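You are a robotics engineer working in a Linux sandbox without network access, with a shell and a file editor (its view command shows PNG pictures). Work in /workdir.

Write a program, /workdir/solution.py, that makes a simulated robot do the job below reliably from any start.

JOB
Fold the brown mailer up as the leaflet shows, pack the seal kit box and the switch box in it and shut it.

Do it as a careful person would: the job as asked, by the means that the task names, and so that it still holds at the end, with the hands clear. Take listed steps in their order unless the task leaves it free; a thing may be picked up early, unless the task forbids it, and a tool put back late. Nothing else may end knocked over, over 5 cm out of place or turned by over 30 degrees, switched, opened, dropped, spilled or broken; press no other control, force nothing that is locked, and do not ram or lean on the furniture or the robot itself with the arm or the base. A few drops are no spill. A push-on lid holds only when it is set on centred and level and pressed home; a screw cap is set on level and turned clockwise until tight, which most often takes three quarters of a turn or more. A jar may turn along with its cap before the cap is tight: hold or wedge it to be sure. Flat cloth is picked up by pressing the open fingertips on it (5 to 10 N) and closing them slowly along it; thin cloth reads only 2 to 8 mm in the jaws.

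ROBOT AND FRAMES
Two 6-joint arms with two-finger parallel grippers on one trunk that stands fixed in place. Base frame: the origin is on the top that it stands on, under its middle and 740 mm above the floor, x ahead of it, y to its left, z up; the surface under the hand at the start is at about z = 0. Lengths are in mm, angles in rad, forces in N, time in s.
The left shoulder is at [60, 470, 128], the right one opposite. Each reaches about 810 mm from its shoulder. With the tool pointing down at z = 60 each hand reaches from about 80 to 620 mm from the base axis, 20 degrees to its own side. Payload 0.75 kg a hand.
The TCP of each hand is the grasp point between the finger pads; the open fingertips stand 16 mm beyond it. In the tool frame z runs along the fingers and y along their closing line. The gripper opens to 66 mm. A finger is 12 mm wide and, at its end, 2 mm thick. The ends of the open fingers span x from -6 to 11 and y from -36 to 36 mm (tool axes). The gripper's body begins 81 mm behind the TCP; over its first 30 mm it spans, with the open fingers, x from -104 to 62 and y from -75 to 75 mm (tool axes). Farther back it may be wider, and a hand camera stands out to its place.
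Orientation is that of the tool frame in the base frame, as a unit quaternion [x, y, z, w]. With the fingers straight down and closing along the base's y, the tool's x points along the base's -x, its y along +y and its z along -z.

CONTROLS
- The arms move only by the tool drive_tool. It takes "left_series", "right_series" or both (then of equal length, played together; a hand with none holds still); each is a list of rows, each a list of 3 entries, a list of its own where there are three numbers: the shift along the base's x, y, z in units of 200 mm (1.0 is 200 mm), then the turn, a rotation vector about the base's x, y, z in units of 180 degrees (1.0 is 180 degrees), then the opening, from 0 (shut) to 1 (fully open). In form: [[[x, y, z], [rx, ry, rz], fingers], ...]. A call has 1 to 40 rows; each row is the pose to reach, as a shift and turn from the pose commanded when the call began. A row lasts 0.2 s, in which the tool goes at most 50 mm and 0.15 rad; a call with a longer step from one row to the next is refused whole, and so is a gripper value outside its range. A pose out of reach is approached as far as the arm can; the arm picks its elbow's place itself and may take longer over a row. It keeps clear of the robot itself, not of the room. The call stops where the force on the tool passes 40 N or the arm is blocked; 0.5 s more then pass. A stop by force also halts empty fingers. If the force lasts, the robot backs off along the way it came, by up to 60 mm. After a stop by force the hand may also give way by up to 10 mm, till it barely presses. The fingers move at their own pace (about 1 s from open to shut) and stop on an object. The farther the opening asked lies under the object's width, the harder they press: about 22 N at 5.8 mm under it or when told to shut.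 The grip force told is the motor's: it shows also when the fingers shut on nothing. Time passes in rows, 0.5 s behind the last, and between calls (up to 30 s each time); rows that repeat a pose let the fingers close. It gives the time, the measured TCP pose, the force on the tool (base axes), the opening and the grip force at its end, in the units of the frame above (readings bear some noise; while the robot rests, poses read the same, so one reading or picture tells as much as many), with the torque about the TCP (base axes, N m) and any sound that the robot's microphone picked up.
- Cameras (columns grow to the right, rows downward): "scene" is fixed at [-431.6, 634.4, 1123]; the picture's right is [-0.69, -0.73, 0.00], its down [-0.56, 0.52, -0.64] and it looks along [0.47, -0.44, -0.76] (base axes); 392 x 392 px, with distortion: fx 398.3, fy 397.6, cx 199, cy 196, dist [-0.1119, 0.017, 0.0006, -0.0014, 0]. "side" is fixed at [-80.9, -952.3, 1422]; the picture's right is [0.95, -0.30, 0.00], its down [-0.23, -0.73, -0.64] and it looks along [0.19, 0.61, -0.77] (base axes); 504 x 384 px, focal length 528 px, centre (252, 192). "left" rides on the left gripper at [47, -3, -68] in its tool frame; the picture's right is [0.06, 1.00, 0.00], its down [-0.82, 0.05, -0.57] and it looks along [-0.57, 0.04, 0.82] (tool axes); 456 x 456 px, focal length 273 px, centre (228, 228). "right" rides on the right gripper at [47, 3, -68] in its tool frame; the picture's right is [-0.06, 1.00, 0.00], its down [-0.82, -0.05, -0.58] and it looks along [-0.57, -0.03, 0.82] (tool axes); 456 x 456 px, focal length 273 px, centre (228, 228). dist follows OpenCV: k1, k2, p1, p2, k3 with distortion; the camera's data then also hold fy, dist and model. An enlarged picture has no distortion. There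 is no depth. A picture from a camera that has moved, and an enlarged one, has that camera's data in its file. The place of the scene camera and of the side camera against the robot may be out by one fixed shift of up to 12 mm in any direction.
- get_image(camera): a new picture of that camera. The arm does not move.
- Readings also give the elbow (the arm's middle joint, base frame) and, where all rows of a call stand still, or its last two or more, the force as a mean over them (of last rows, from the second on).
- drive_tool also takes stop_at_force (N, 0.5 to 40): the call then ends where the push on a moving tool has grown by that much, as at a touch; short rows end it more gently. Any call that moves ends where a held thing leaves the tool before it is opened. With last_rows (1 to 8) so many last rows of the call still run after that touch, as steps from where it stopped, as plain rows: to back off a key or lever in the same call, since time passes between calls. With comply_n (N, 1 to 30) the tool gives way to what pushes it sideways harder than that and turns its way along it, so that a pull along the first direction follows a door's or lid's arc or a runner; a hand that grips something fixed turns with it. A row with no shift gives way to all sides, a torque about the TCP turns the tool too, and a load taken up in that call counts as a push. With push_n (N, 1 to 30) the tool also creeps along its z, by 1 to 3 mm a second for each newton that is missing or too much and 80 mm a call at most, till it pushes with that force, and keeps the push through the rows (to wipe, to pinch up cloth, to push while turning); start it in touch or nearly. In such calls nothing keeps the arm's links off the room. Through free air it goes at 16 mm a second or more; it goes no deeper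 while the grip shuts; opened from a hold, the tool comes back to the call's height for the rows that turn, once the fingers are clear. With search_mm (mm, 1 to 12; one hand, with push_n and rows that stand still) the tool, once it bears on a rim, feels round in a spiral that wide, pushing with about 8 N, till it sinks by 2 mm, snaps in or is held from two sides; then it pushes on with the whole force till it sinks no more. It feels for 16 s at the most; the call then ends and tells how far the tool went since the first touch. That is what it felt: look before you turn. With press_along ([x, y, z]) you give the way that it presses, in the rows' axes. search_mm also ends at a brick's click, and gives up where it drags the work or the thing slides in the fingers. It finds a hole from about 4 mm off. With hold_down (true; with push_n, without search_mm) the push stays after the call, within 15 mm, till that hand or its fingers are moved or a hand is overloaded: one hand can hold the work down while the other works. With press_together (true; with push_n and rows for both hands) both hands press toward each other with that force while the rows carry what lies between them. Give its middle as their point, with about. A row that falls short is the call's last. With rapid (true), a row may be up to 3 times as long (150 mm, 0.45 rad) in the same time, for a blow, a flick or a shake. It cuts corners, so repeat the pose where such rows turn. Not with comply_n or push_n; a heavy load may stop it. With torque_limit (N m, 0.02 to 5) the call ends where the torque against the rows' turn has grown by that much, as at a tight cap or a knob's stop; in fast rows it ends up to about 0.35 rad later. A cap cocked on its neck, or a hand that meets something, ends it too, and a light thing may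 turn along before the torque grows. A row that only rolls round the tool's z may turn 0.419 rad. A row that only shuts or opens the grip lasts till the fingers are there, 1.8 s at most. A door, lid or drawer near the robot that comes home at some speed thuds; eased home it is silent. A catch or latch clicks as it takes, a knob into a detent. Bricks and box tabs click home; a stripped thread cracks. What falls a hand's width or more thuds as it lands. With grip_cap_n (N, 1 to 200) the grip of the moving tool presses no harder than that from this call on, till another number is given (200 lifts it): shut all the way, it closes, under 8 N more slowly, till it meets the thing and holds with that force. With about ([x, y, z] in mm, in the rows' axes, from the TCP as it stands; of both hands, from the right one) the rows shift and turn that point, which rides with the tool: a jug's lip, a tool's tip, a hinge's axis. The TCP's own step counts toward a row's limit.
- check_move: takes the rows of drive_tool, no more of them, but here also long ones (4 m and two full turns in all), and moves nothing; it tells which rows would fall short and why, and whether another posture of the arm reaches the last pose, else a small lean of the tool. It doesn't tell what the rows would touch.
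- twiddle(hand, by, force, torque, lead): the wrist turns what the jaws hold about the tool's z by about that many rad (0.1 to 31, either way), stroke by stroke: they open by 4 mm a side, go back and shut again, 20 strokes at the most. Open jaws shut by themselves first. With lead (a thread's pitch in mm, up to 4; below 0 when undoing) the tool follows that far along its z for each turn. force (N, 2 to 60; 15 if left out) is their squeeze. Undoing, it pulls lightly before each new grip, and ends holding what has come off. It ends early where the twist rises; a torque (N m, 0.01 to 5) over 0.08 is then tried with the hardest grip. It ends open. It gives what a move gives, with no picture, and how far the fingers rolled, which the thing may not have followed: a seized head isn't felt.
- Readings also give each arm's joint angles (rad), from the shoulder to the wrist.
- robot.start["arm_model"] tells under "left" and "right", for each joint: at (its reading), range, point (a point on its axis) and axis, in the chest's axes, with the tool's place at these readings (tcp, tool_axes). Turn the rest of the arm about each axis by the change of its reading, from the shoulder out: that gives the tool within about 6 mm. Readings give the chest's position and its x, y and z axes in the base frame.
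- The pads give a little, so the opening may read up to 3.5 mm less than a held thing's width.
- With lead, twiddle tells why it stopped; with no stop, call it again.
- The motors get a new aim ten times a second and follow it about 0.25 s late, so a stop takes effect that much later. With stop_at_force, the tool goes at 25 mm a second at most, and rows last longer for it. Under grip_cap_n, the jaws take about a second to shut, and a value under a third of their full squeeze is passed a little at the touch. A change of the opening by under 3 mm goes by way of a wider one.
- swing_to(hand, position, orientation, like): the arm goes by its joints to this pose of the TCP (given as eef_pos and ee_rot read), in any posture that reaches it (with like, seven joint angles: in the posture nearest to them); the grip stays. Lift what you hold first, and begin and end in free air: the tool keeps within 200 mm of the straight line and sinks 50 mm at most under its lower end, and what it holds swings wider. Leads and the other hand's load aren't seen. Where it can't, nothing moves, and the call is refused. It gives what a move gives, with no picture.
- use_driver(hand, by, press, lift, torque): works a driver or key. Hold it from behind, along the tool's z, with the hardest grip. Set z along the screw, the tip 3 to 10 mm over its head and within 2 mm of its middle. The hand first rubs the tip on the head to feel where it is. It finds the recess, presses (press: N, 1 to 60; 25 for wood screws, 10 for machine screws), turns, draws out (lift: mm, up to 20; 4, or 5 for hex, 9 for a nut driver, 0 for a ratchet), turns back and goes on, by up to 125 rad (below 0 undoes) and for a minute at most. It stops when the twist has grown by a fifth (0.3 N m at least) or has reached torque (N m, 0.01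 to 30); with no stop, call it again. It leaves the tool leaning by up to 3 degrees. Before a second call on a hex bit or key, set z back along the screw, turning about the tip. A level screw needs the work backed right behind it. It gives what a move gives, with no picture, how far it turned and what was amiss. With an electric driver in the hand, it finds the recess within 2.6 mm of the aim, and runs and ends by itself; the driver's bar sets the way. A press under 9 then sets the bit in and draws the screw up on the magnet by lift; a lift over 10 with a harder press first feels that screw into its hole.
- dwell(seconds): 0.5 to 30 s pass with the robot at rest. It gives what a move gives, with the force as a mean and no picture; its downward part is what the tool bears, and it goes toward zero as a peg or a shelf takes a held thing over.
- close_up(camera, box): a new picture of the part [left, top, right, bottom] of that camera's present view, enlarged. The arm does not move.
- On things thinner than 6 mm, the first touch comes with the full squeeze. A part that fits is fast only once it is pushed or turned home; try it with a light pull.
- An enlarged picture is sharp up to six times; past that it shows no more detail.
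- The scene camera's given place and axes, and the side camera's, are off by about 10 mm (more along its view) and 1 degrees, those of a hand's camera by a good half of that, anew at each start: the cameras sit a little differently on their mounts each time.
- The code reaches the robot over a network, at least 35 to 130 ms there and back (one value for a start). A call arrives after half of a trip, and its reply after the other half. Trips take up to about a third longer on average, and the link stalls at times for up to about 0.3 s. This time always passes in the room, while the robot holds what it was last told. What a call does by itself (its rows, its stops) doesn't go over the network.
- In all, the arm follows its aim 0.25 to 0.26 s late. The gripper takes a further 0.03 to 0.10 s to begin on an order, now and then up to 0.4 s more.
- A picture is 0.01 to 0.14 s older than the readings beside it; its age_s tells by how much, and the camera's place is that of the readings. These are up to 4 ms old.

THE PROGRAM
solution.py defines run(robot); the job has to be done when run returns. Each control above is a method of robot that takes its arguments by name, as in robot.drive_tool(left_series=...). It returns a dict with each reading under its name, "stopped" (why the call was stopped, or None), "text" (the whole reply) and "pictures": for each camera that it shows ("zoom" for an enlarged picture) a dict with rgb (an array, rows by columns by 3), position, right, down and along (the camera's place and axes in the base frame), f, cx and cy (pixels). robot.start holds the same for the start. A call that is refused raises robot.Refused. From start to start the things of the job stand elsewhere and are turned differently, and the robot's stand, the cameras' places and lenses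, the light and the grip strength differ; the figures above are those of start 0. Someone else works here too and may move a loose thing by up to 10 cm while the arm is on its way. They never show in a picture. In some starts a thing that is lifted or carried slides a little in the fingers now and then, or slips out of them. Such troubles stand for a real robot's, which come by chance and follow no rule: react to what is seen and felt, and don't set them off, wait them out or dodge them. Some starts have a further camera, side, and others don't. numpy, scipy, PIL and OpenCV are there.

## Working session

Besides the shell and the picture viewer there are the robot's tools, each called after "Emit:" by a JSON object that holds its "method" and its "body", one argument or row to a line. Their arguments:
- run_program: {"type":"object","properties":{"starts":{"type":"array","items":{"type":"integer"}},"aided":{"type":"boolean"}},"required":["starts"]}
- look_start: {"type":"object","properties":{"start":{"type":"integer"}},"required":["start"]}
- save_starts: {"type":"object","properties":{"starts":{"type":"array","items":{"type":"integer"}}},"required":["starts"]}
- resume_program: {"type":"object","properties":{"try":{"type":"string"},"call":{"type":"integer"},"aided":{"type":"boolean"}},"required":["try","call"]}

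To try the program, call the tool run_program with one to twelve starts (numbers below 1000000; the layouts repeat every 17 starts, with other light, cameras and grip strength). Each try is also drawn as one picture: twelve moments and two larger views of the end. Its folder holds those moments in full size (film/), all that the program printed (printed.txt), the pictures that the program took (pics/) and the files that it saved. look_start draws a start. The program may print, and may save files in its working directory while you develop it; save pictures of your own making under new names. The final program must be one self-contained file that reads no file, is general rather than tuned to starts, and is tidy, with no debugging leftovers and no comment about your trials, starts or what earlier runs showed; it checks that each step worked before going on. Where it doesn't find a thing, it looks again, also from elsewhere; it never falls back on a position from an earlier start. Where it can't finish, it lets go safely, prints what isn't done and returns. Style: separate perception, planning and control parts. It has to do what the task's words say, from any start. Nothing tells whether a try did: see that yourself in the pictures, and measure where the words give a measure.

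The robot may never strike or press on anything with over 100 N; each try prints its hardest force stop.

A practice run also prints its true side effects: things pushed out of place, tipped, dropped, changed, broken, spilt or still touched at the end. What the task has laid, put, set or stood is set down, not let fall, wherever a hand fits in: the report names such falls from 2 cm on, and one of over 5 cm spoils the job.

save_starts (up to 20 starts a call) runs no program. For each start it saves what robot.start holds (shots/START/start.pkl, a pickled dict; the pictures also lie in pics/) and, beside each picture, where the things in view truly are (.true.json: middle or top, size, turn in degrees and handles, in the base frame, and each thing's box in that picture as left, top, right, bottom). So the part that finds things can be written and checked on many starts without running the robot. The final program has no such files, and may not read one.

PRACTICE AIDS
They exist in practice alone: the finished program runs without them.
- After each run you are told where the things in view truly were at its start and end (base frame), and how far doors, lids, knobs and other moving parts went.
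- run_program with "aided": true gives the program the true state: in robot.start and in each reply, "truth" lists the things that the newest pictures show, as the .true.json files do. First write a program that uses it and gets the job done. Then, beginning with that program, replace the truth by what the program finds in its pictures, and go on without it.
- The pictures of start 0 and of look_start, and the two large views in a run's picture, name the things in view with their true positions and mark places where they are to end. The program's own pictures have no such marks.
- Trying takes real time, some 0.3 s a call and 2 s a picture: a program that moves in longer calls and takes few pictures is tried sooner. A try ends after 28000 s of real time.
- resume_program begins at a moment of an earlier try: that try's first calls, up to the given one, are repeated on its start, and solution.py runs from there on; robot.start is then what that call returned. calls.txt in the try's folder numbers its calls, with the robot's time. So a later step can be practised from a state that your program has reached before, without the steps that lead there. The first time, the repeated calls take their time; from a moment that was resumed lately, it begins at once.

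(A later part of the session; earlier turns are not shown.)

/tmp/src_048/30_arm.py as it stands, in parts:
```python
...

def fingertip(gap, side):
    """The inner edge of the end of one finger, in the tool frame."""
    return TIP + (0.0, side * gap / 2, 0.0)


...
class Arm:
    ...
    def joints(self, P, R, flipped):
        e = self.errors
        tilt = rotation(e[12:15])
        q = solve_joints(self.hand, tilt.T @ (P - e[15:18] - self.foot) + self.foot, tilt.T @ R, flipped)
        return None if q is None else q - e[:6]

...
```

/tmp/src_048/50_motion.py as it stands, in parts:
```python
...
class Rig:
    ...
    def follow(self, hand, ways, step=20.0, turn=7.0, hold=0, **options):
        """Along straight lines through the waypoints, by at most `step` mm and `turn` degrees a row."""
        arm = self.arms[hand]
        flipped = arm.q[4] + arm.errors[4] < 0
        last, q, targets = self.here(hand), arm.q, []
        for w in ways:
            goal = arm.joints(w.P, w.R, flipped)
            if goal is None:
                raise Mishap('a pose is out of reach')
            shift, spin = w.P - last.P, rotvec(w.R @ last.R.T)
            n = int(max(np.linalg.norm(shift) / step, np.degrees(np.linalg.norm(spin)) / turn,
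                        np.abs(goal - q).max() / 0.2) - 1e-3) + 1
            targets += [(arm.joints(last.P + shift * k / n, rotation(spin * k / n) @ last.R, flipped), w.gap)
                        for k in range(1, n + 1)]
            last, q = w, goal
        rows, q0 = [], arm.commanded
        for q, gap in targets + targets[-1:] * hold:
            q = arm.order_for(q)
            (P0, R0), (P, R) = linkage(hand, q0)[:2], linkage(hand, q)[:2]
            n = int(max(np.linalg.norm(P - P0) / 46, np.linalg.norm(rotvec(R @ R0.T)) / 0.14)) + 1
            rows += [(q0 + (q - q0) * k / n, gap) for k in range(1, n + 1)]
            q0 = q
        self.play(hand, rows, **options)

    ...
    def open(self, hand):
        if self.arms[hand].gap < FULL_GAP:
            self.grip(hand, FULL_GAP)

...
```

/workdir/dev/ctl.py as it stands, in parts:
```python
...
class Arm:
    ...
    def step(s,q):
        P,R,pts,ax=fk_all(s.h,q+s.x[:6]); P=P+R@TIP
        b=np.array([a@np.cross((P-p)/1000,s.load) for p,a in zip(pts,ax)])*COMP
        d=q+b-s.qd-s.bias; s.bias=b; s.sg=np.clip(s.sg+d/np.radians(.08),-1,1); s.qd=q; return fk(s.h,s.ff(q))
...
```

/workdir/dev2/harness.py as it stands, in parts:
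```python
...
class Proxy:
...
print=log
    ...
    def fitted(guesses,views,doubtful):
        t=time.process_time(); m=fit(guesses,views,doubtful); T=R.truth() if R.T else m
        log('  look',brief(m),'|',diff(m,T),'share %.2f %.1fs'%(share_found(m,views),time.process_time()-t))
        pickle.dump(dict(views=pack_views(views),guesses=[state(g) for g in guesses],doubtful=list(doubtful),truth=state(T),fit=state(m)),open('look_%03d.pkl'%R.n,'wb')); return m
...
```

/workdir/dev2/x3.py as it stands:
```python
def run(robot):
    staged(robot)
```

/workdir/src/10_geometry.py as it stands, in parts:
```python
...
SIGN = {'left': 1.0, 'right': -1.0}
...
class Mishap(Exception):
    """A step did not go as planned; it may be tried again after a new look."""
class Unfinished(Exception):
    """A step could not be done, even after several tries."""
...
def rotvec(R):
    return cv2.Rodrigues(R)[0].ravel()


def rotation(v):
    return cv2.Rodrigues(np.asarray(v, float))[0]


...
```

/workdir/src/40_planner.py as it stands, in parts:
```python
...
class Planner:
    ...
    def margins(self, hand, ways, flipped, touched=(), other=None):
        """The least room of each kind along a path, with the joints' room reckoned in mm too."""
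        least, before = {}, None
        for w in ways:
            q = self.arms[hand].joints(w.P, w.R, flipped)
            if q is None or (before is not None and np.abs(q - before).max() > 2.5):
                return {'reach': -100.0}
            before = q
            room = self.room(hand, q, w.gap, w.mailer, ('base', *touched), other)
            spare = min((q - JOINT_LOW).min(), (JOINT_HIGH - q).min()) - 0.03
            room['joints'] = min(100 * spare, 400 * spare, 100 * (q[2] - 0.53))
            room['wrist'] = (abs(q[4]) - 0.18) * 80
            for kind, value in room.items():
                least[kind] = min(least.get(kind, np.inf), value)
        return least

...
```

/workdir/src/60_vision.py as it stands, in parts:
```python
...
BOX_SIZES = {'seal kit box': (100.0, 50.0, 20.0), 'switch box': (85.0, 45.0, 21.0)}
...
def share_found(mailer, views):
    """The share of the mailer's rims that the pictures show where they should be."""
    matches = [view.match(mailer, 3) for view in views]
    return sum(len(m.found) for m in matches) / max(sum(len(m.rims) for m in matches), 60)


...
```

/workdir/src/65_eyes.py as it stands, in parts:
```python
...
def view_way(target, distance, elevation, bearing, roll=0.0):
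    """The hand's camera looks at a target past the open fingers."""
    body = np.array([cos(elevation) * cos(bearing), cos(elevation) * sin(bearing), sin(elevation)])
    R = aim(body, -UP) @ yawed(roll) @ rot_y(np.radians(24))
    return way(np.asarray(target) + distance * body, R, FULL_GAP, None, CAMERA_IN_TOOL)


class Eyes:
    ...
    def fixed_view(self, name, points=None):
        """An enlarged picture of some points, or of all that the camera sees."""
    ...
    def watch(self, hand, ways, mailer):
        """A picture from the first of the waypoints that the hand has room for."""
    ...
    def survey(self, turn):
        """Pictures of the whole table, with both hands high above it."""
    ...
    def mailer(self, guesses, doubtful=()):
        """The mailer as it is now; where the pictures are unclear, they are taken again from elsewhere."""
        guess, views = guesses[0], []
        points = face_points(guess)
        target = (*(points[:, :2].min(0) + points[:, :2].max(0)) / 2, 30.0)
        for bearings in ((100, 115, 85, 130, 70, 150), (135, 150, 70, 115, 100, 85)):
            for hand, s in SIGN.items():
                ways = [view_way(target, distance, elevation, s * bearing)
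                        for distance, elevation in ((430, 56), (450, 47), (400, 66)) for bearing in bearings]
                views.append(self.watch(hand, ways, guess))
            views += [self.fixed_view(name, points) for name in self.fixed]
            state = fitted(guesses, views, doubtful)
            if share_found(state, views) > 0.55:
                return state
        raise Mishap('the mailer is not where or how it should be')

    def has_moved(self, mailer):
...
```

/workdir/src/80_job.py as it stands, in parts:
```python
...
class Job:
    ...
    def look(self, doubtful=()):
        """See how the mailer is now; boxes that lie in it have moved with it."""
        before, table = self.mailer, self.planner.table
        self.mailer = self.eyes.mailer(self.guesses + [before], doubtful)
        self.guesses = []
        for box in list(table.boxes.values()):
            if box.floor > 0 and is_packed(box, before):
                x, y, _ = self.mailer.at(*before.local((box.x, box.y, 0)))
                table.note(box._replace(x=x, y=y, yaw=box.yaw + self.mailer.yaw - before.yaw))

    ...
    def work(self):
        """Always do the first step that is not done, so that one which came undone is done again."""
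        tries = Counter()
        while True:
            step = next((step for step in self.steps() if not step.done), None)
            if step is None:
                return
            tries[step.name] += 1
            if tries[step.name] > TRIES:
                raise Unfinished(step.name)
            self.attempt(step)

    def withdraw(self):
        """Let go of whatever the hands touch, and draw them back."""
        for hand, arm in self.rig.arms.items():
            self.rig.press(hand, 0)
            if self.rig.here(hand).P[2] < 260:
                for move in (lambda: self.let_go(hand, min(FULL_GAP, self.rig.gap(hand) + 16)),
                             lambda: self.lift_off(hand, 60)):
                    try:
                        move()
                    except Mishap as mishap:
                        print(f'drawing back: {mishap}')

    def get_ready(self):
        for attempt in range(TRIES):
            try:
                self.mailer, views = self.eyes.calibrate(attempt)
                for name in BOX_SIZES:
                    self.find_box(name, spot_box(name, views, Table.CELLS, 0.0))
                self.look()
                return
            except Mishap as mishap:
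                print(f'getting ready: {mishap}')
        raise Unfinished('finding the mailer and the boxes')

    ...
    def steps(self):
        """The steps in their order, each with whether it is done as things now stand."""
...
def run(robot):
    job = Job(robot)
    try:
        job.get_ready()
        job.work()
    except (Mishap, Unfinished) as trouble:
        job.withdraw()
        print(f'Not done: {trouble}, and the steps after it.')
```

```bash
cd /workdir && cat src/60_vision.py; cat tools/dryall.sh tools/lg.sh tools/mk2.sh
```

```text
# =============================================================== perception

SLOTS = [rectangle(19.5 * e, 45.5 * e, 89 * s, 94.5 * s) for e in (1, -1) for s in (1, -1)]
BOX_SIZES = {'seal kit box': (100.0, 50.0, 20.0), 'switch box': (85.0, 45.0, 21.0)}
Box = namedtuple('Box', 'name x y yaw floor')
Matches = namedtuple('Matches', 'samples faces pixels normals weights score rims found')


def outline_samples(spacing):
    """Points along all panels' outlines: the panel's number, the place, and the way out of the panel."""
    rows = []
    for number, panel in enumerate(PANELS.values()):
        for outline, sense in [(panel.outline, 1)] + [(slot, -1) for slot in SLOTS if panel.parent is None]:
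            corners = np.array(outline, np.float32)
            sense *= np.sign(cv2.contourArea(corners, oriented=True))
            for a, b in zip(corners, np.roll(corners, -1, 0)):
                count, out = int(np.linalg.norm(b - a) / spacing), sense * unit((b[1] - a[1], a[0] - b[0], 0))
                rows += [(number, *(a + (b - a) * (k + 0.5) / count), CARD / 2, *out) for k in range(count)]
    rows = np.array(rows)
    return rows[:, 0].astype(int), rows[:, 1:4], rows[:, 4:]


def panel_masks():
    masks = np.array([distances == 0 for distances in PANEL_DISTANCES.values()])
    for (u0, v0), _, (u1, v1), _ in np.round(SLOTS).astype(int) + 400:
        masks[0, min(u0, u1):max(u0, u1), min(v0, v1):max(v0, v1)] = False
    return masks


EDGE_PANEL, EDGE_POINT, EDGE_OUT = outline_samples(4.5)
PANEL_MASKS = panel_masks()
FACE_SAMPLES = np.argwhere(PANEL_MASKS[:, ::14, 1::14]) * (1, 14, 14) - (0, 400, 399)


def panel_frames(mailer):
    R, t = zip(*map(mailer.frame, PANELS))
    return np.array(R), np.array(t)


def placed_points(frames, panels, points):
    return np.einsum('nij,nj->ni', frames[0][panels], points) + frames[1][panels]


def face_points(mailer):
    """Points spread over all panels."""
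    flat = np.column_stack([FACE_SAMPLES[:, 1:], np.full(len(FACE_SAMPLES), CARD / 2)])
    return placed_points(panel_frames(mailer), FACE_SAMPLES[:, 0], flat)


def first_hits(frames, origin, through):
    """The first panel on each ray through a point, and how far along it is hit (1 is at the point)."""
    R, t = frames
    start = np.einsum('pj,pjk->pk', origin - t, R)[:, None]
    heading = (through - origin) @ R
    along = (CARD / 2 - start[..., 2]) / (heading[..., 2] + 1e-9)
    u, v = (np.clip(start[..., k] + along * heading[..., k] + 400.5, 0, 799).astype(int) for k in (0, 1))
    along[~PANEL_MASKS[np.arange(len(R))[:, None], u, v] | (along < 0)] = np.inf
    return along.argmin(0), along.min(0)


def box_corners(box):
    length, width, height = BOX_SIZES[box.name]
    corners = cuboid((-length / 2, length / 2), (-width / 2, width / 2), (0, height))
    return corners @ yawed(box.yaw).T + (box.x, box.y, box.floor)


def sampled(picture, pixels, smooth=True):
    where = (pixels if pixels.ndim == 3 else pixels[:, None]).astype(np.float32) - 0.5
    values = cv2.remap(picture, where, None, cv2.INTER_LINEAR if smooth else cv2.INTER_NEAREST)
    return values.reshape(pixels.shape[:-1])


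UNSEEN, TABLE, BROWN, ORANGE, BLUE, PALE = range(6)
BOX_COLOURS = {'seal kit box': ORANGE, 'switch box': BLUE}


class View:
    """A picture, sorted by colour, with the pinhole camera that took it. The robot counts as UNSEEN."""

    def __init__(self, picture, position, axes):
        self.position, self.axes = position, axes
        self.f, self.centre = picture['f'], np.array([picture['cx'], picture['cy']])
        r, g, b = cv2.split(cv2.GaussianBlur(picture['rgb'].astype(np.float32), (0, 0), 0.8))
        self.warmth, self.light = r - b, np.log(r + g + b + 15)
        red, yellow = (r - g) / (r + g + b + 15), (g - b) / (r + g + b + 15)
        self.tints = {ORANGE: red, BLUE: -red - yellow}
        self.kinds = np.full(r.shape, PALE, np.uint8)
        self.kinds[(yellow - red > 0.08) & (yellow > 0.012) & (red < -0.025) & (2 * g - r - b > 20)] = TABLE
        self.kinds[(red > -0.003) & (yellow > 0.04) & (red + yellow > 0.06) & (r - b > 14)] = BROWN
        ruddy = (yellow < 0.72 * red) | (red > np.where(r > 240, 0.08, 0.135))
        self.kinds[(red > 0.06) & (yellow > 0.25 * red) & ruddy] = ORANGE
        self.kinds[(red + yellow < -0.17) & ((b > 70) | (yellow < -0.1))] = BLUE
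        dark = ((self.kinds == PALE) & (r + g + b < 390)).astype(np.uint8)
        dark = cv2.dilate(cv2.morphologyEx(dark, cv2.MORPH_OPEN, np.ones((7, 7))), np.ones((5, 5)))
        self.kinds[dark > 0] = UNSEEN

    def project(self, points):
        local = (points - self.position) @ self.axes
        return np.clip(self.centre + self.f * local[..., :2] / np.maximum(local[..., 2:], 1e-3), -9e3, 9e3)

    def kinds_at(self, points):
        """What the picture shows at each of the points."""
        return sampled(self.kinds, self.project(points), smooth=False)

    def match(self, mailer, reach):
        """Pair the visible edges of a mailer with the nearest edges in the picture, up to `reach` pixels off.

        A rim is an edge with no card behind it; the others show as a change of shade.
        """
        frames = panel_frames(mailer)
        axes, points = frames[0][EDGE_PANEL], placed_points(frames, EDGE_PANEL, EDGE_POINT)
        out, up, sight = np.einsum('nij,nj->ni', axes, EDGE_OUT), axes[:, :, 2], points - self.position
        distance = np.linalg.norm(sight, axis=1)
        across = np.cross(sight, np.cross(up, out))
        across *= (np.sign((across * out).sum(1)) / np.linalg.norm(across, axis=1))[:, None]
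        beside = points + across * (CARD / 2 + 2.5 * distance / self.f)[:, None]
        behind, depth = first_hits(frames, self.position, beside)
        gap, rim = (depth - 1) * distance, np.isinf(depth)
        level = (np.abs((frames[0][behind, :, 2] * up).sum(1)) > 0.85) & (np.abs(gap) < 25)
        seen = ((first_hits(frames, self.position, points)[1] - 1) * distance > -4) & ~level & (gap > -15)
        faces = -np.sign((sight * up).sum(1)) * np.where((sight * out).sum(1) < 0, CARD / 6, CARD / 2)
        pixels = self.project(points + up * faces[:, None])
        seen &= sampled(self.kinds, pixels, smooth=False) != UNSEEN
        samples = np.flatnonzero(seen)
        if not len(samples):
            return Matches(samples, samples, np.zeros((0, 2)), np.zeros((0, 2)), samples, 0.0, samples, samples)
        pixels, rim = pixels[seen], rim[seen]
        along = (self.project(points + np.cross(up, out)) - self.project(points))[seen]
        normals = along[:, ::-1] * (1, -1) / (np.linalg.norm(along, axis=1) + 1e-9)[:, None]
        normals *= np.sign(((self.project(beside) - self.project(points))[seen] * normals).sum(1))[:, None]
        offsets, strength = self.steps(pixels, normals, rim, reach)
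        found = strength > 0.25
        astray = np.isin(sampled(self.kinds, pixels - normals * (reach + 1), smooth=False), (TABLE, PALE))
        gain = strength * np.exp(-(offsets / reach) ** 2)
        score = (np.where(rim, gain - 0.4, 0.6 * gain - 0.15) - 0.6 * (astray & ~found)).sum()
        return Matches(samples[found], faces[seen][found], (pixels + normals * offsets[:, None])[found], normals[found],
                       (strength * np.where(rim, 1.0, 0.3))[found], score, samples[rim], samples[rim & found])

    def steps(self, pixels, normals, rim, reach):
        """The offset and strength (0 to 1) of the likeliest edge on a short line across each pixel."""
        offsets = np.arange(-reach - 3, reach + 4)
        lines = pixels[:, None] + normals[:, None] * offsets[:, None]
        kinds = sampled(self.kinds, lines + normals[:, None] / 2, smooth=False)
        warmth, light = sampled(self.warmth, lines), sampled(self.light, lines)
        fall = np.where(rim[:, None], (warmth[:, 1:-3] - warmth[:, 3:-1]) / 26,
                        np.abs(light[:, 1:-3] - light[:, 3:-1]) / 0.22)
        before, here, after = fall[:, :-2], fall[:, 1:-1], fall[:, 2:]
        inside, outside = kinds[:, :-6], kinds[:, 5:-1]
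        fits = (inside == BROWN) & (outside != UNSEEN) & ((outside != BROWN) == rim[:, None])
        peaks = np.where(fits & (here >= before) & (here >= after), here, 0.0)
        offsets = offsets[3:-3] + 0.5 * (before - after) / np.minimum(before - 2 * here + after, -1e-6)
        best = (np.minimum(peaks, 1.5) * np.exp(-np.minimum(offsets / reach, 9) ** 2)).argmax(1)
        rows = np.arange(len(best))
        return np.clip(offsets[rows, best], -reach, reach), np.minimum(peaks[rows, best], 1.0)

    def misses(self, frames, matches):
        """How far (pixels) each matched edge lies from its partner in the picture."""
        points = EDGE_POINT[matches.samples] + np.outer(matches.faces, UP)
        pixels = self.project(placed_points(frames, EDGE_PANEL[matches.samples], points))
        return ((pixels - matches.pixels) * matches.normals).sum(1)

    def align(self, mailer, slack):
        """Move the camera till the flat blank fits; how well that is known, or None if it does not fit."""
        seen, real = face_points(locate(mailer, [self], 70, 9)), face_points(mailer)
        shown = self.kinds_at(seen) != UNSEEN
        if np.count_nonzero(shown) < 40:
            return None
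        rays = [(points[shown] - self.position) / np.linalg.norm(points[shown] - self.position, axis=1)[:, None]
                for points in (real, seen)]
        self.axes = axes = Rotation.align_vectors(*rays)[0].as_matrix() @ self.axes
        frames, position = panel_frames(mailer), self.position
        spread, x = np.repeat([0.08, slack], 3), np.zeros(6)

        def misses(x):
            self.axes, self.position = rotation(x[:3]) @ axes, position + x[3:]
            return self.misses(frames, matches)

        for reach in (16, 12, 8, 6, 4, 3, 2):
            matches = self.match(mailer, reach)
            x, information = settle(misses, matches.weights, x, np.zeros(6), spread, reach / 3)
            close = np.count_nonzero(np.abs(misses(x)) < 1)
        return information if close > max(60, 0.5 * len(matches.rims)) else None


def settle(misses, weights, x, mean, spread, scale, rounds=2):
    """Robust least squares for x, whose entries may stray from their mean by about their spread.

    Misses well over `scale` hardly count. Gives x and its information matrix.
    """
    for _ in range(rounds):
        r = misses(x)
        J = np.column_stack([(misses(x + step) - r) * 1e3 for step in np.diag(spread / 1e3)])
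        w = weights / (1 + (r / scale) ** 2) ** 2 / scale ** 2
        information = J.T @ (J * w[:, None]) + np.eye(len(x))
        x = x - spread * np.linalg.solve(information, J.T @ (w * r) + (x - mean) / spread)
    return x, information / np.outer(spread, spread)


def sheet(x, y, z):
    return np.stack(np.broadcast_arrays(x[:, None], y[None, :], z), axis=-1)


def locate(mailer, views, shift, turn, cell=5.0):
    """The place, within a shift and turn, where the mailer covers most card and least else."""
    points, n = face_points(mailer.placed(0, 0, 0)), int(shift / cell)
    margin = int(np.hypot(points[:, 0], points[:, 1]).max() / cell) + 2
    offsets, levels = np.arange(-n - margin, n + margin + 1) * cell, np.round(points[:, 2] / 8).astype(int)
    votes = np.array([0, -1, 1, 0, 0, -1], np.float32)
    layers = {k: sum(votes[view.kinds_at(sheet(mailer.x + offsets, mailer.y + offsets, 8.0 * k + 1))] for view in views)
              for k in set(levels)}
    best = (-np.inf,)
    for yaw in mailer.yaw + np.arange(-turn, turn + 1, 3.0):
        cells = np.round(points @ yawed(yaw).T / cell).astype(int) + margin
        score = sum(layers[k][i:i + 2 * n + 1, j:j + 2 * n + 1] for k, (i, j, _) in zip(levels, cells))
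        i, j = np.unravel_index(score.argmax(), score.shape)
        best = max(best, (score[i, j], mailer.x + (i - n) * cell, mailer.y + (j - n) * cell, wrapped(yaw)))
    return mailer.placed(*best[1:])


def refined(mailer, views, reaches):
    """The nearest state of the mailer whose edges lie on those in the pictures."""
    def state(x):
        return Mailer(*x[:3], dict(zip(CREASES, x[3:])))

    def misses(x):
        frames = panel_frames(state(x))
        sunk = np.minimum(placed_points(frames, EDGE_PANEL[::4], EDGE_POINT[::4])[:, 2] - CARD / 2, 0)
        return np.concatenate([view.misses(frames, m) for view, m in zip(views, matches)] + [0.3 * sunk])

    mean = x = np.array([mailer.x, mailer.y, mailer.yaw] + [mailer[name] for name in CREASES])
    spread = np.array([10.0, 10.0, 5.0] + [0.7 if name.endswith('top') else 2.0 for name in CREASES])
    for reach in reaches:
        matches = [view.match(state(x), reach) for view in views]
        weights = np.concatenate([m.weights for m in matches] + [np.full(len(EDGE_PANEL[::4]), 30.0)])
        x, _ = settle(misses, weights, x, mean, spread, reach / 2.5)
    return state(x)


def likeness(mailer, views, reach):
    return sum(view.match(mailer, reach).score for view in views)


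def scanned(mailer, views, crease):
    """The mailer with one crease at the angle that fits the pictures best."""
    step = 3.0 if crease in ('back', 'lid') else 6.0
    states = [mailer] + [mailer.bent({crease: angle}) for angle in np.arange(0, 136, step)]
    return max(states, key=lambda state: likeness(state, views, 6) + 3 * (state is mailer))


def share_found(mailer, views):
    """The share of the mailer's rims that the pictures show where they should be."""
    matches = [view.match(mailer, 3) for view in views]
    return sum(len(m.found) for m in matches) / max(sum(len(m.rims) for m in matches), 60)


def fitted(guesses, views, doubtful):
    """The state of the mailer that the pictures show, sought from the best of some guesses."""
    def improved(state, creases, turn=33):
        state = refined(locate(state, views, 120 + turn // 2, turn), views, (10, 6))
        for crease in creases:
            state = scanned(state, views, crease)
        return refined(state, views, (6, 4, 3, 3))

    def fit(state):
        return likeness(state, views, 4)

    best = max((improved(guess, doubtful) for guess in guesses), key=fit)
    if share_found(best, views) < 0.68:
        best = max(best, *(improved(guess, doubtful, 180) for guess in guesses), key=fit)
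    for _ in range(2):
        if share_found(best, views) < 0.68:
            best = max(best, improved(best, CREASES), key=fit)
    return best


def is_elsewhere(mailer, views):
    other = refined(locate(mailer, views, 120, 33), views, (10, 6, 4))
    far = np.hypot(other.x - mailer.x, other.y - mailer.y) > 14 or abs(wrapped(other.yaw - mailer.yaw)) > 7
    return far and share_found(other, views) > max(0.5, share_found(mailer, views) + 0.2)


def outline_of(view, box):
    """The box as the camera would see it, from 0 to 1."""
    picture = np.zeros(view.kinds.shape, np.uint8)
    corners = np.round((view.project(box_corners(box)) - 0.5) * 16).astype(np.int32)
    cv2.fillConvexPoly(picture, cv2.convexHull(corners), 255, cv2.LINE_AA, 4)
    return picture.astype(np.float32) / 255


def spot_box(name, views, cells, floor):
    """The cell over which the pictures show most of a box's colour, if any does."""
    kinds = np.array([view.kinds_at(cells + (floor + 18) * UP) for view in views])
    share = (kinds == BOX_COLOURS[name]).sum(0) / ((kinds != UNSEEN).sum(0) + 0.5)
    share = cv2.GaussianBlur(share.astype(np.float32), (0, 0), 20 / np.linalg.norm(cells[1, 0] - cells[0, 0]))
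    x, y, _ = cells[np.unravel_index(share.argmax(), share.shape)]
    return Box(name, x, y, 0.0, floor) if share.max() > 0.06 else None


def rim_contrast(view, box):
    """How much of the box's outline has more of its colour just inside than just outside."""
    corners, total = cv2.convexHull(view.project(box_corners(box)).astype(np.float32))[:, 0], 0.0
    for a, b in zip(corners, np.roll(corners, -1, 0)):
        length = min(np.linalg.norm(b - a), 2000)
        pixels, out = np.linspace(a, b, int(length / 2) + 2), (b - a)[::-1] * (1.2, -1.2) / (length + 1e-6)
        inside, outside = (sampled(view.tints[BOX_COLOURS[box.name]], pixels + k * out) for k in (-1, 1))
        total += (np.tanh((inside - outside) / 0.1) * (inside > 0.09)).mean() * length
    return total


def climbed(box, score, steps):
    for step in steps:
        box = max((box._replace(x=box.x + step * i, y=box.y + step * j, yaw=box.yaw + step * k)
                   for i, j, k in product((0, -1, 1), repeat=3)), key=score)
    return box


def fit_box(guess, view):
    """The box near the guess whose outline best covers its colour, print and glare; None if there is none."""
    colour = BOX_COLOURS[guess.name]
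    votes = np.array([0, -1, 0.5 if colour == ORANGE else -1, -1, -1, 0.7], np.float32)
    votes[colour] = 1
    votes = votes[view.kinds]

    def cover(box):
        return float((outline_of(view, box) * votes).sum())

    def contrast(box):
        return rim_contrast(view, box)

    box = climbed(max((guess._replace(yaw=yaw) for yaw in range(0, 180, 10)), key=cover), cover, (12, 12, 8, 8, 4, 4, 2, 2, 1))
    for _ in range(2):
        box = climbed(box, contrast, (1, 0.5))
        box = max((box._replace(x=box.x + d * cos(box.yaw), y=box.y + d * sin(box.yaw)) for d in np.arange(-14, 14.1, 0.5)),
                  key=contrast)
    inside = outline_of(view, box) > 0.5
    return box if inside.any() and votes[inside].mean() > 0.5 and np.mean(view.kinds[inside] == colour) > 0.08 else None


class Table:
    """The table top and what stands on it, carved out of pictures: space is empty where table shows through it."""
    CELL, TALLEST = 10.0, 290.0
    CELLS = sheet(np.arange(-400, 850, CELL), np.arange(-850, 850, CELL), 0.0)

    def __init__(self, views, blank):
        empty = self.shows_table(views, self.CELLS) | self.near(face_points(blank), 25)
        self.top = np.zeros(empty.shape, np.uint8)
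        solid = cv2.morphologyEx(empty.astype(np.uint8), cv2.MORPH_OPEN, np.ones((5, 5)))
        cv2.fillConvexPoly(self.top, cv2.convexHull(cv2.findNonZero(solid)), 1)
        robot = self.near([shoulder(hand) for hand in SIGN], 170) | self.near([(0, 0, 0)], 70)
        standing = cv2.morphologyEx((self.top & ~empty & ~robot).astype(np.uint8), cv2.MORPH_OPEN, np.ones((3, 3))) > 0
        self.heights = np.zeros(empty.shape)
        for z in np.arange(self.CELL, self.TALLEST + 1, self.CELL):
            self.heights[standing] = z
            if standing.any():
                standing[standing] = ~self.shows_table(views, self.CELLS[standing] + z * UP)
        self.boxes, self.distances = {}, None
        self.update()

    @staticmethod
    def shows_table(views, points):
        return sum(view.kinds_at(points) == TABLE for view in views) > (len(views) > 12)

    def near(self, points, distance):
        return cKDTree(np.array(points)[:, :2]).query(self.CELLS[..., :2])[0] < distance

    def under(self, box, margin):
        return self.near(surface_points(box_corners(box), 8), margin)

    def note(self, box):
        """A loose box lies here now."""
        self.heights[self.under(box, 35) & (self.heights < 100)] = 0
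        self.boxes[box.name] = box
        self.update()

    def without(self, *names):
        table = copy(self)
        table.boxes = {name: box for name, box in self.boxes.items() if name not in names}
        table.update()
        return table

    def update(self):
        heights = self.heights.copy()
        for box in self.boxes.values():
            heights[self.under(box, 3)] = box_corners(box)[:, 2].max()
        levels = np.arange(0, self.TALLEST + 100, self.CELL)
        self.distances = distance_transform_edt(levels >= heights[..., None]).astype(np.float32) * self.CELL

    def index(self, points):
        return ((points - self.CELLS[0, 0]) / self.CELL).T

    def room(self, points):
        """The least distance from the points to a thing on the table."""
        distances = map_coordinates(self.distances, self.index(points), order=1, mode='nearest')
        return distances.min() - self.CELL / 2 - 0.5 * np.count_nonzero(distances < 2)

    def carries(self, points):
        """Whether the table top lies under all the points."""
        return map_coordinates(self.top, self.index(points)[:2], order=0).all()
#!/bin/bash
# dry run of all layouts: only trouble and tight plans
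cd /workdir; for s in ${@:-$(seq 0 16)}; do echo $s; done | xargs -P2 -I{} sh -c 'python tools/dry2.py {} > /tmp/dry_{}.txt 2>&1'
for s in ${@:-$(seq 0 16)}; do echo "== $s: $(grep -cE '^####' /tmp/dry/$s/log.txt) steps"; awk '/^####/{h=$0; if(/clear|slid/)print "  "$0} /^  plan/{if(match($0,/ -[0-9]+ \{/)){m=substr($0,RSTART+1,RLENGTH-3)+0; if(m<-8&&!(h~/rolling the left/&&m>-13)) print "  "substr(h,6,24) substr($0,1,170)}} !/^####|^  plan|^[0-9]/{print "  "substr($0,1,160)}' /tmp/dry/$s/log.txt | head -${N:-7}; done
#!/bin/bash
# tools/lg.sh RUN [from-pattern] : the log without swings and idle lines
cat /workdir/runs/$1*/log.txt | sed -n "/${2:-.}/,\$p" | grep -vE '^[0-9]+ [0-9]+s (sw|dw) .*\) $' | sed -E 's/^([0-9]+) [0-9]+s dr /\1 /; s/ \(the readings.*//' | cut -c1-${3:-150}
#!/bin/bash
cd /workdir; cat src/*.py dev2/harness.py "$@" > solution.py
```

```bash
cd /workdir && tools/mk2.sh dev2/x3.py && time N=14 tools/dryall.sh 7; sed -n '/clearing/,$p' /tmp/dry/7/log.txt | head -70 | cut -c1-190; cat tools/dry2.py; cat tools/show.py
```

```text
== 7: 18 steps
  #### clearing the switch box away at call 48
  #### clearing the seal kit box away at call 59
  clearing the seal kit bo  plan ('left', 0)  -100 {'reach': -100} 0.0s
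    LIMIT left [ 0.7 -0.1  2.  -0.   1.2  3.1]
    JUMP left [ 0.7 -0.1  2.  -0.   1.2  3.1] [ 0.7 -0.1  2.  -0.   1.2 -3. ]
  DONE
#### clearing the switch box away at call 48
49 98s sw r e8/2 F[0 1 0] g66.0/0
  plan ('right', 0)  31 {} 0.0s
  plan ('right', 0)  31 {} 0.0s
  plan ('right', 0)  31 {} 0.0s
50 100s sw r e1/1 F[0 1 0] g66.0/0
51 102s dr r e1/1 F[0 1 0] g60.0/0
52 103s dr r e1/1 F[0 1 0] g47.0/0
53 108s dr r e10/2 F[0 1 0] g47.0/0
54 110s dr r e2/0 F[0 1 0] g47.0/0
55 111s dr r e2/0 F[0 1 0] g54.0/0
56 113s dr r e16/3 F[0 1 0] g54.0/0
57 114s dr r e16/3 F[0 1 0] g66.0/0
58 116s sw r e12/2 F[0 1 0] g66.0/0
59 118s sw r e7/1 F[0 1 0] g66.0/0
#### clearing the seal kit box away at call 59
60 120s sw l e9/2 F[0 0 0] g66.0/0
  plan ('left', 0)  -100 {'reach': -100} 0.0s
  plan ('left', 180, 15)  31 {} 0.0s
61 121s dr l e9/2 F[0 0 0] g24.0/0
62 123s sw l e13/2 F[0 0 0] g24.0/0
63 125s dr l e5/1 F[0 0 0] g24.0/0
64 128s dr l e17/2 F[0 0 0] g24.0/0
65 129s dr l e28/3 F[0 0 0] g24.0/0
66 131s dr l e28/3 F[0 0 0] g66.0/0
67 133s sw l e7/1 F[0 0 0] g66.0/0
  plan ('left', 0)  31 {} 0.0s
  plan ('left', 0)  29 {} 0.0s
68 135s sw l e3/1 F[0 0 0] g66.0/0
69 137s dr l e3/1 F[0 0 0] g65.0/0
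70 138s dr l e3/1 F[0 0 0] g47.0/0
71 142s dr l e14/2 F[0 0 0] g47.0/0
72 145s dr l e2/0 F[0 0 0] g47.0/0
73 146s dr l e2/0 F[0 0 0] g59.0/0
74 148s dr l e20/3 F[0 0 0] g59.0/0
75 149s dr l e20/3 F[0 0 0] g66.0/0
76 151s sw l e15/3 F[0 0 0] g66.0/0
77 153s sw l e5/1 F[0 0 0] g66.0/0
#### raising the back wall at call 77
  plan ('left', 32, 1) flip 4 {'table': 5} 0.2s
  plan ('left', -1)  31 {} 0.0s
78 155s sw l e2/0 F[0 0 0] g66.0/0
79 156s dr l e2/0 F[0 0 0] g63.0/0
80 157s dr l e2/0 F[0 0 0] g63.0/0
81 158s dr l e5/1 F[0 0 0] g63.0/0
82 159s dr l e16/2 F[0 0 0] g63.0/0
83 160s dr l e1/0 F[0 0 0] g63.0/0
84 161s dr l e4/0 F[0 0 0] g63.0/0
85 162s dr l e16/3 F[0 0 0] g63.0/0
86 163s dr l e1/0 F[0 0 0] g63.0/0
87 165s dr l e6/1 F[0 0 0] g63.0/0
88 166s dr l e9/2 F[0 0 0] g63.0/0
89 166s dr l e9/2 F[0 0 0] g56.0/0
90 169s dr l e7/1 F[0 0 0] g50.4/0
91 170s dr l e17/3 F[0 0 0] g66.0/0
92 171s dr l e16/3 F[0 0 0] g66.0/0
93 173s dr l e1/0 F[0 0 0] g63.0/0
94 175s dr l e6/1 F[0 0 0] g63.0/0
95 175s dr l e9/1 F[0 0 0] g63.0/0
96 176s dr l e9/1 F[0 0 0] g56.0/0
97 180s dr l e9/2 F[0 0 0] g47.0/0
98 181s dr l e18/3 F[0 0 0] g66.0/0
99 182s dr l e18/3 F[0 0 0] g66.0/0
100 184s dr l e9/2 F[0 0 0] g66.0/0
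101 186s sw l e9/2 F[0 0 0] g66.0/0
  plan ('left', 32, 1) flip 4 {'table': 5} 0.2s
102 188s sw l e10/1 F[0 0 0] g66.0/0
103 190s sw l e5/1 F[0 0 0] g66.0/0
104 191s dr l e2/0 F[0 0 0] g66.0/0
105 193s dr l e2/0 F[0 0 0] g2.2/0
# offline kinematic dry run: python tools/dry2.py START [call numbers to draw]
import sys; exec(open('/workdir/tools/layouts.py').read().split("if __name__")[0]); _truth=truth; _mont=mont
exec(open('/workdir/solution.py').read())
S=int(sys.argv[1]); os.environ['DRY']=str(S); os.makedirs(f'/tmp/dry/{S}',exist_ok=True); os.chdir(f'/tmp/dry/{S}'); open('log.txt','w').close()
class Fake:
    class Refused(Exception): pass
    def __init__(s):
        s.start=pickle.load(open(f'/workdir/shots/{S}/start.pkl','rb')); s.start['truth']=[dict(t) for t in _truth(S).values()]; s.start['dry']=True
        s.q={h:np.array(s.start[h+'_joint angles'])[[0,1,3,4,5,6]] for h in SIGN}; s.gap={h:66. for h in SIGN}; s.t=0; s.frames={}
    def reply(s):
        r=dict(s.start); r.update(stopped=None,text='',time=s.t); r['truth']=[]
        for h in SIGN: q=s.q[h]; r[h+'_joint angles']=[q[0],q[1],0,*q[2:]]; r[h+'_finger_gap']=max(s.gap[h],47 if getattr(s,'cap',0)==18 else 8.5 if getattr(s,'thick',0) else 2.2)
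        J=getattr(s,'job',None)
        if J: s.frames[J.rig.robot.n]=({h:(*a.pose(a.q),a.gap,linkage(h,a.q)[2]) for h,a in J.rig.arms.items()},LAST[0] or J.mailer)
        return r
    def solve(s,h,P,R,ref):
        c=[q for q in (solve_joints(h,P,R,f) for f in (0,1)) if q is not None]
        if not c: log('  UNREACHABLE',h,P); return ref
        q=min(c,key=lambda q:np.abs(q-ref).sum())
        if min((q-JOINT_LOW).min(),(JOINT_HIGH-q).min())<0: log('  LIMIT',h,q)
        return q
    def swing_to(s,hand,position,orientation,like): s.t+=2; s.q[hand]=s.solve(hand,np.array(position),Rotation.from_quat(orientation).as_matrix(),np.array(like)[[0,1,3,4,5,6]]); return s.reply()
    def drive_tool(s,**kw):
        s.cap=kw.get('grip_cap_n',getattr(s,'cap',0))
        for h in SIGN:
            if h+'_series' not in kw: continue
            P,R=linkage(h,s.q[h])[:2]; s.t+=.6+.2*len(kw[h+'_series'])
            for d,r,g in kw[h+'_series']:
                q=s.solve(h,P+200*np.array(d),rotation(np.pi*np.array(r))@R,s.q[h])
                if np.abs(q-s.q[h]).max()>.6: log('  JUMP',h,s.q[h],q)
                s.q[h]=q; s.gap[h]=66*g
        return s.reply()
    def dwell(s,seconds): s.t+=seconds; return s.reply()
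LAST=[None]; _f=Rig.follow
def _follow(s,hand,ways,*a,**k): LAST[0]=ways[-1].mailer or LAST[0]; _f(s,hand,ways,*a,**k)
Rig.follow=_follow
def draw(fr,tag):
    H,m=fr; c=m.at(0,0,0); ims=[]
    for ax in ([[0,-1,0],[-1,0,0]],[[1,0,0],[0,0,-1]],[[0,-1,0],[0,0,-1]]):
        ax=np.array(ax,float); im=np.full((260 if ax[1,2] else 330,420,3),255,np.uint8); o=np.array([210,245 if ax[1,2] else 170])
        px=lambda P:np.round(((np.array(P)-c)@m.axes)@ax.T*.7+o).astype(np.int32)
        for n,t in PANELS.items(): cv2.polylines(im,[px([m.point(n,*p) for p in t.outline])],True,(0,110,200),1,cv2.LINE_AA)
        for h,(P,R,gap,pts) in H.items():
            col=(200,0,0) if h=='left' else (0,140,0)
            for V in HAND_PARTS+[finger_corners(gap,1),finger_corners(gap,-1)]: cv2.polylines(im,[cv2.convexHull(px(P+V@R.T))],True,col,1,cv2.LINE_AA)
            cv2.polylines(im,[px([pts[0],pts[2],pts[3]])],False,col,2)
        ims.append(im)
    im=np.vstack(ims); cv2.putText(im,tag,(5,20),0,.6,(0,0,0),2); return im
R_=Fake()
_th=Job.take_hold
def _take(s,plan,w,opening,thickness=CARD): R_.thick=thickness>5; _th(s,plan,w,opening,thickness); R_.thick=0
Job.take_hold=_take
try: run(R_)
finally: sys.stdout.write(''.join(l[:170].rstrip()+'\n' for l in open('log.txt') if not l[0].isdigit() or 'MISHAP' in l)[:7000]+'time %d\n'%R_.t)
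if len(sys.argv)>2: cv2.imwrite('/workdir/view/a.png',_mont([draw(R_.frames[int(i)],i) for i in sys.argv[2].split(',')],4))
import sys,glob,cv2,os; sys.path.insert(0,'/workdir/tools')
from mont import mont
# usage: show.py run cols scale [pattern|indices]
run=sorted(glob.glob(f'/workdir/runs/{int(sys.argv[1]):03d}_*'))[0]
cols=int(sys.argv[2]); sc=float(sys.argv[3])
fs=sorted(f for f in glob.glob(run+'/pics/*.png') if not os.path.basename(f).startswith('000'))
if len(sys.argv)>4:
    a=sys.argv[4]
    if a[0].isalpha(): fs=[f for f in fs if any(x in os.path.basename(f) for x in a.split(','))]
    else: fs=eval('fs['+a+']')
if len(sys.argv)>5: fs=eval('fs['+sys.argv[5]+']')
ims=[]
for f in fs:
    im=cv2.resize(cv2.imread(f),None,fx=sc,fy=sc,interpolation=cv2.INTER_AREA)
    cv2.putText(im,os.path.basename(f)[:-4],(3,14),0,0.45,(0,0,255),1); ims.append(im)
print(len(ims)); cv2.imwrite('/workdir/view/a.png',mont(ims,cols))
real	0m16.939s
user	0m16.700s
sys	0m0.428s
```

```bash
cd /workdir && python - <<'E'
import re
def sub(f,a,b):
    s=open(f).read(); assert s.count(a)==1,(f,a,s.count(a)); open(f,'w').write(s.replace(a,b))
sub('src/30_arm.py','''def fingertip(gap, side):''','''def between(a, b, share):
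    """A waypoint on the straight way from a to b."""
    return b._replace(P=a.P + share * (b.P - a.P), R=rotation(share * rotvec(b.R @ a.R.T)) @ a.R)


def fingertip(gap, side):''')
sub('src/40_planner.py','''        least, before = {}, None
        for w in ways:
''','''        least, before, halved = {}, None, ways[:1]
        for a, b in zip(ways, ways[1:]):
            halved += [between(a, b, 0.5), b] if np.trace(b.R @ a.R.T) < 1 else [b]
        for w in halved:
''')
sub('src/50_motion.py','''            shift, spin = w.P - last.P, rotvec(w.R @ last.R.T)
            n = int(max(np.linalg.norm(shift) / step, np.degrees(np.linalg.norm(spin)) / turn,
                        np.abs(goal - q).max() / 0.2) - 1e-3) + 1
            targets += [(arm.joints(last.P + shift * k / n, rotation(spin * k / n) @ last.R, flipped), w.gap)
                        for k in range(1, n + 1)]
            last, q = w, goal
''','''            spin = np.degrees(np.linalg.norm(rotvec(w.R @ last.R.T)))
            n = int(max(np.linalg.norm(w.P - last.P) / step, spin / turn, np.abs(goal - q).max() / 0.2) - 1e-3) + 1
            targets += [(arm.joints(*between(last, w, k / n)[:2], flipped), w.gap) for k in range(1, n + 1)]
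            last, q = w, goal
        if any(q is None for q, _ in targets):
            raise Mishap('a path leaves the reach of the arm')
''')
sub('src/80_job.py','''        before, table = self.mailer, self.planner.table
        self.mailer = self.eyes.mailer(self.guesses + [before], doubtful)
        self.guesses = []
''','''        before, table = self.mailer, self.planner.table
        self.mailer = self.eyes.mailer(self.guesses + [before], doubtful)
        self.guesses = []
''')
sub('src/65_eyes.py','''        for bearings in ((100, 115, 85, 130, 70, 150), (135, 150, 70, 115, 100, 85)):
            for hand, s in SIGN.items():
                ways = [view_way(target, distance, elevation, s * bearing)
                        for distance, elevation in ((430, 56), (450, 47), (400, 66)) for bearing in bearings]
                views.append(self.watch(hand, ways, guess))
            views += [self.fixed_view(name, points) for name in self.fixed]
            state = fitted(guesses, views, doubtful)
            if share_found(state, views) > 0.55:
                return state
        raise Mishap('the mailer is not where or how it should be')
''','''        for bearings in ((100, 115, 85, 130, 70, 150), (135, 150, 70, 115, 100, 85), None):
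            try:
                for hand, s in SIGN.items() if bearings else ():
                    ways = [view_way(target, distance, elevation, s * bearing)
                            for distance, elevation in ((430, 56), (450, 47), (400, 66)) for bearing in bearings]
                    views.append(self.watch(hand, ways, guess))
                views += [self.fixed_view(name, points) for name in self.fixed] if bearings else self.survey(0.0)
            except Mishap as mishap:
                print(f'looking at the mailer: {mishap}')
                continue
            state = fitted(guesses, views, doubtful)
            if share_found(state, views) > 0.55:
                return state
        raise Mishap('the mailer is not where or how it should be')
''')
sub('src/80_job.py','''    except (Mishap, Unfinished) as trouble:
        job.withdraw()
        print(f'Not done: {trouble}, and the steps after it.')''','''    except (Mishap, Unfinished) as trouble:
        job.withdraw()
        print(f'Given up: {trouble}. Not done: {job.remaining()}.')''')
sub('src/80_job.py','''    def withdraw(self):''','''    def remaining(self):
        if self.mailer is None or len(self.planner.table.boxes) < len(BOX_SIZES):
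            return 'the whole job'
        return ', '.join(step.name for step in self.steps() if not step.done)

    def withdraw(self):''')
sub('src/80_job.py',"raise Unfinished(step.name)","raise Unfinished(f'{step.name} keeps failing')")
sub('src/80_job.py',"raise Unfinished('finding the mailer and the boxes')","raise Unfinished('the mailer and the boxes were not all found')")
E
tools/mk2.sh dev2/x3.py && N=14 tools/dryall.sh 7 14
```

```text
== 7: 18 steps
  #### clearing the switch box away at call 48
  #### clearing the seal kit box away at call 59
  clearing the seal kit bo  plan ('left', 0)  -100 {'reach': -100} 0.0s
  DONE
== 14: 18 steps
  #### clearing the seal kit box away at call 48
  #### sliding the blank into reach at call 59
  packing the switch box a  plan ('left', 0)  -45 {'shoulder': -44} 0.0s
  DONE
```

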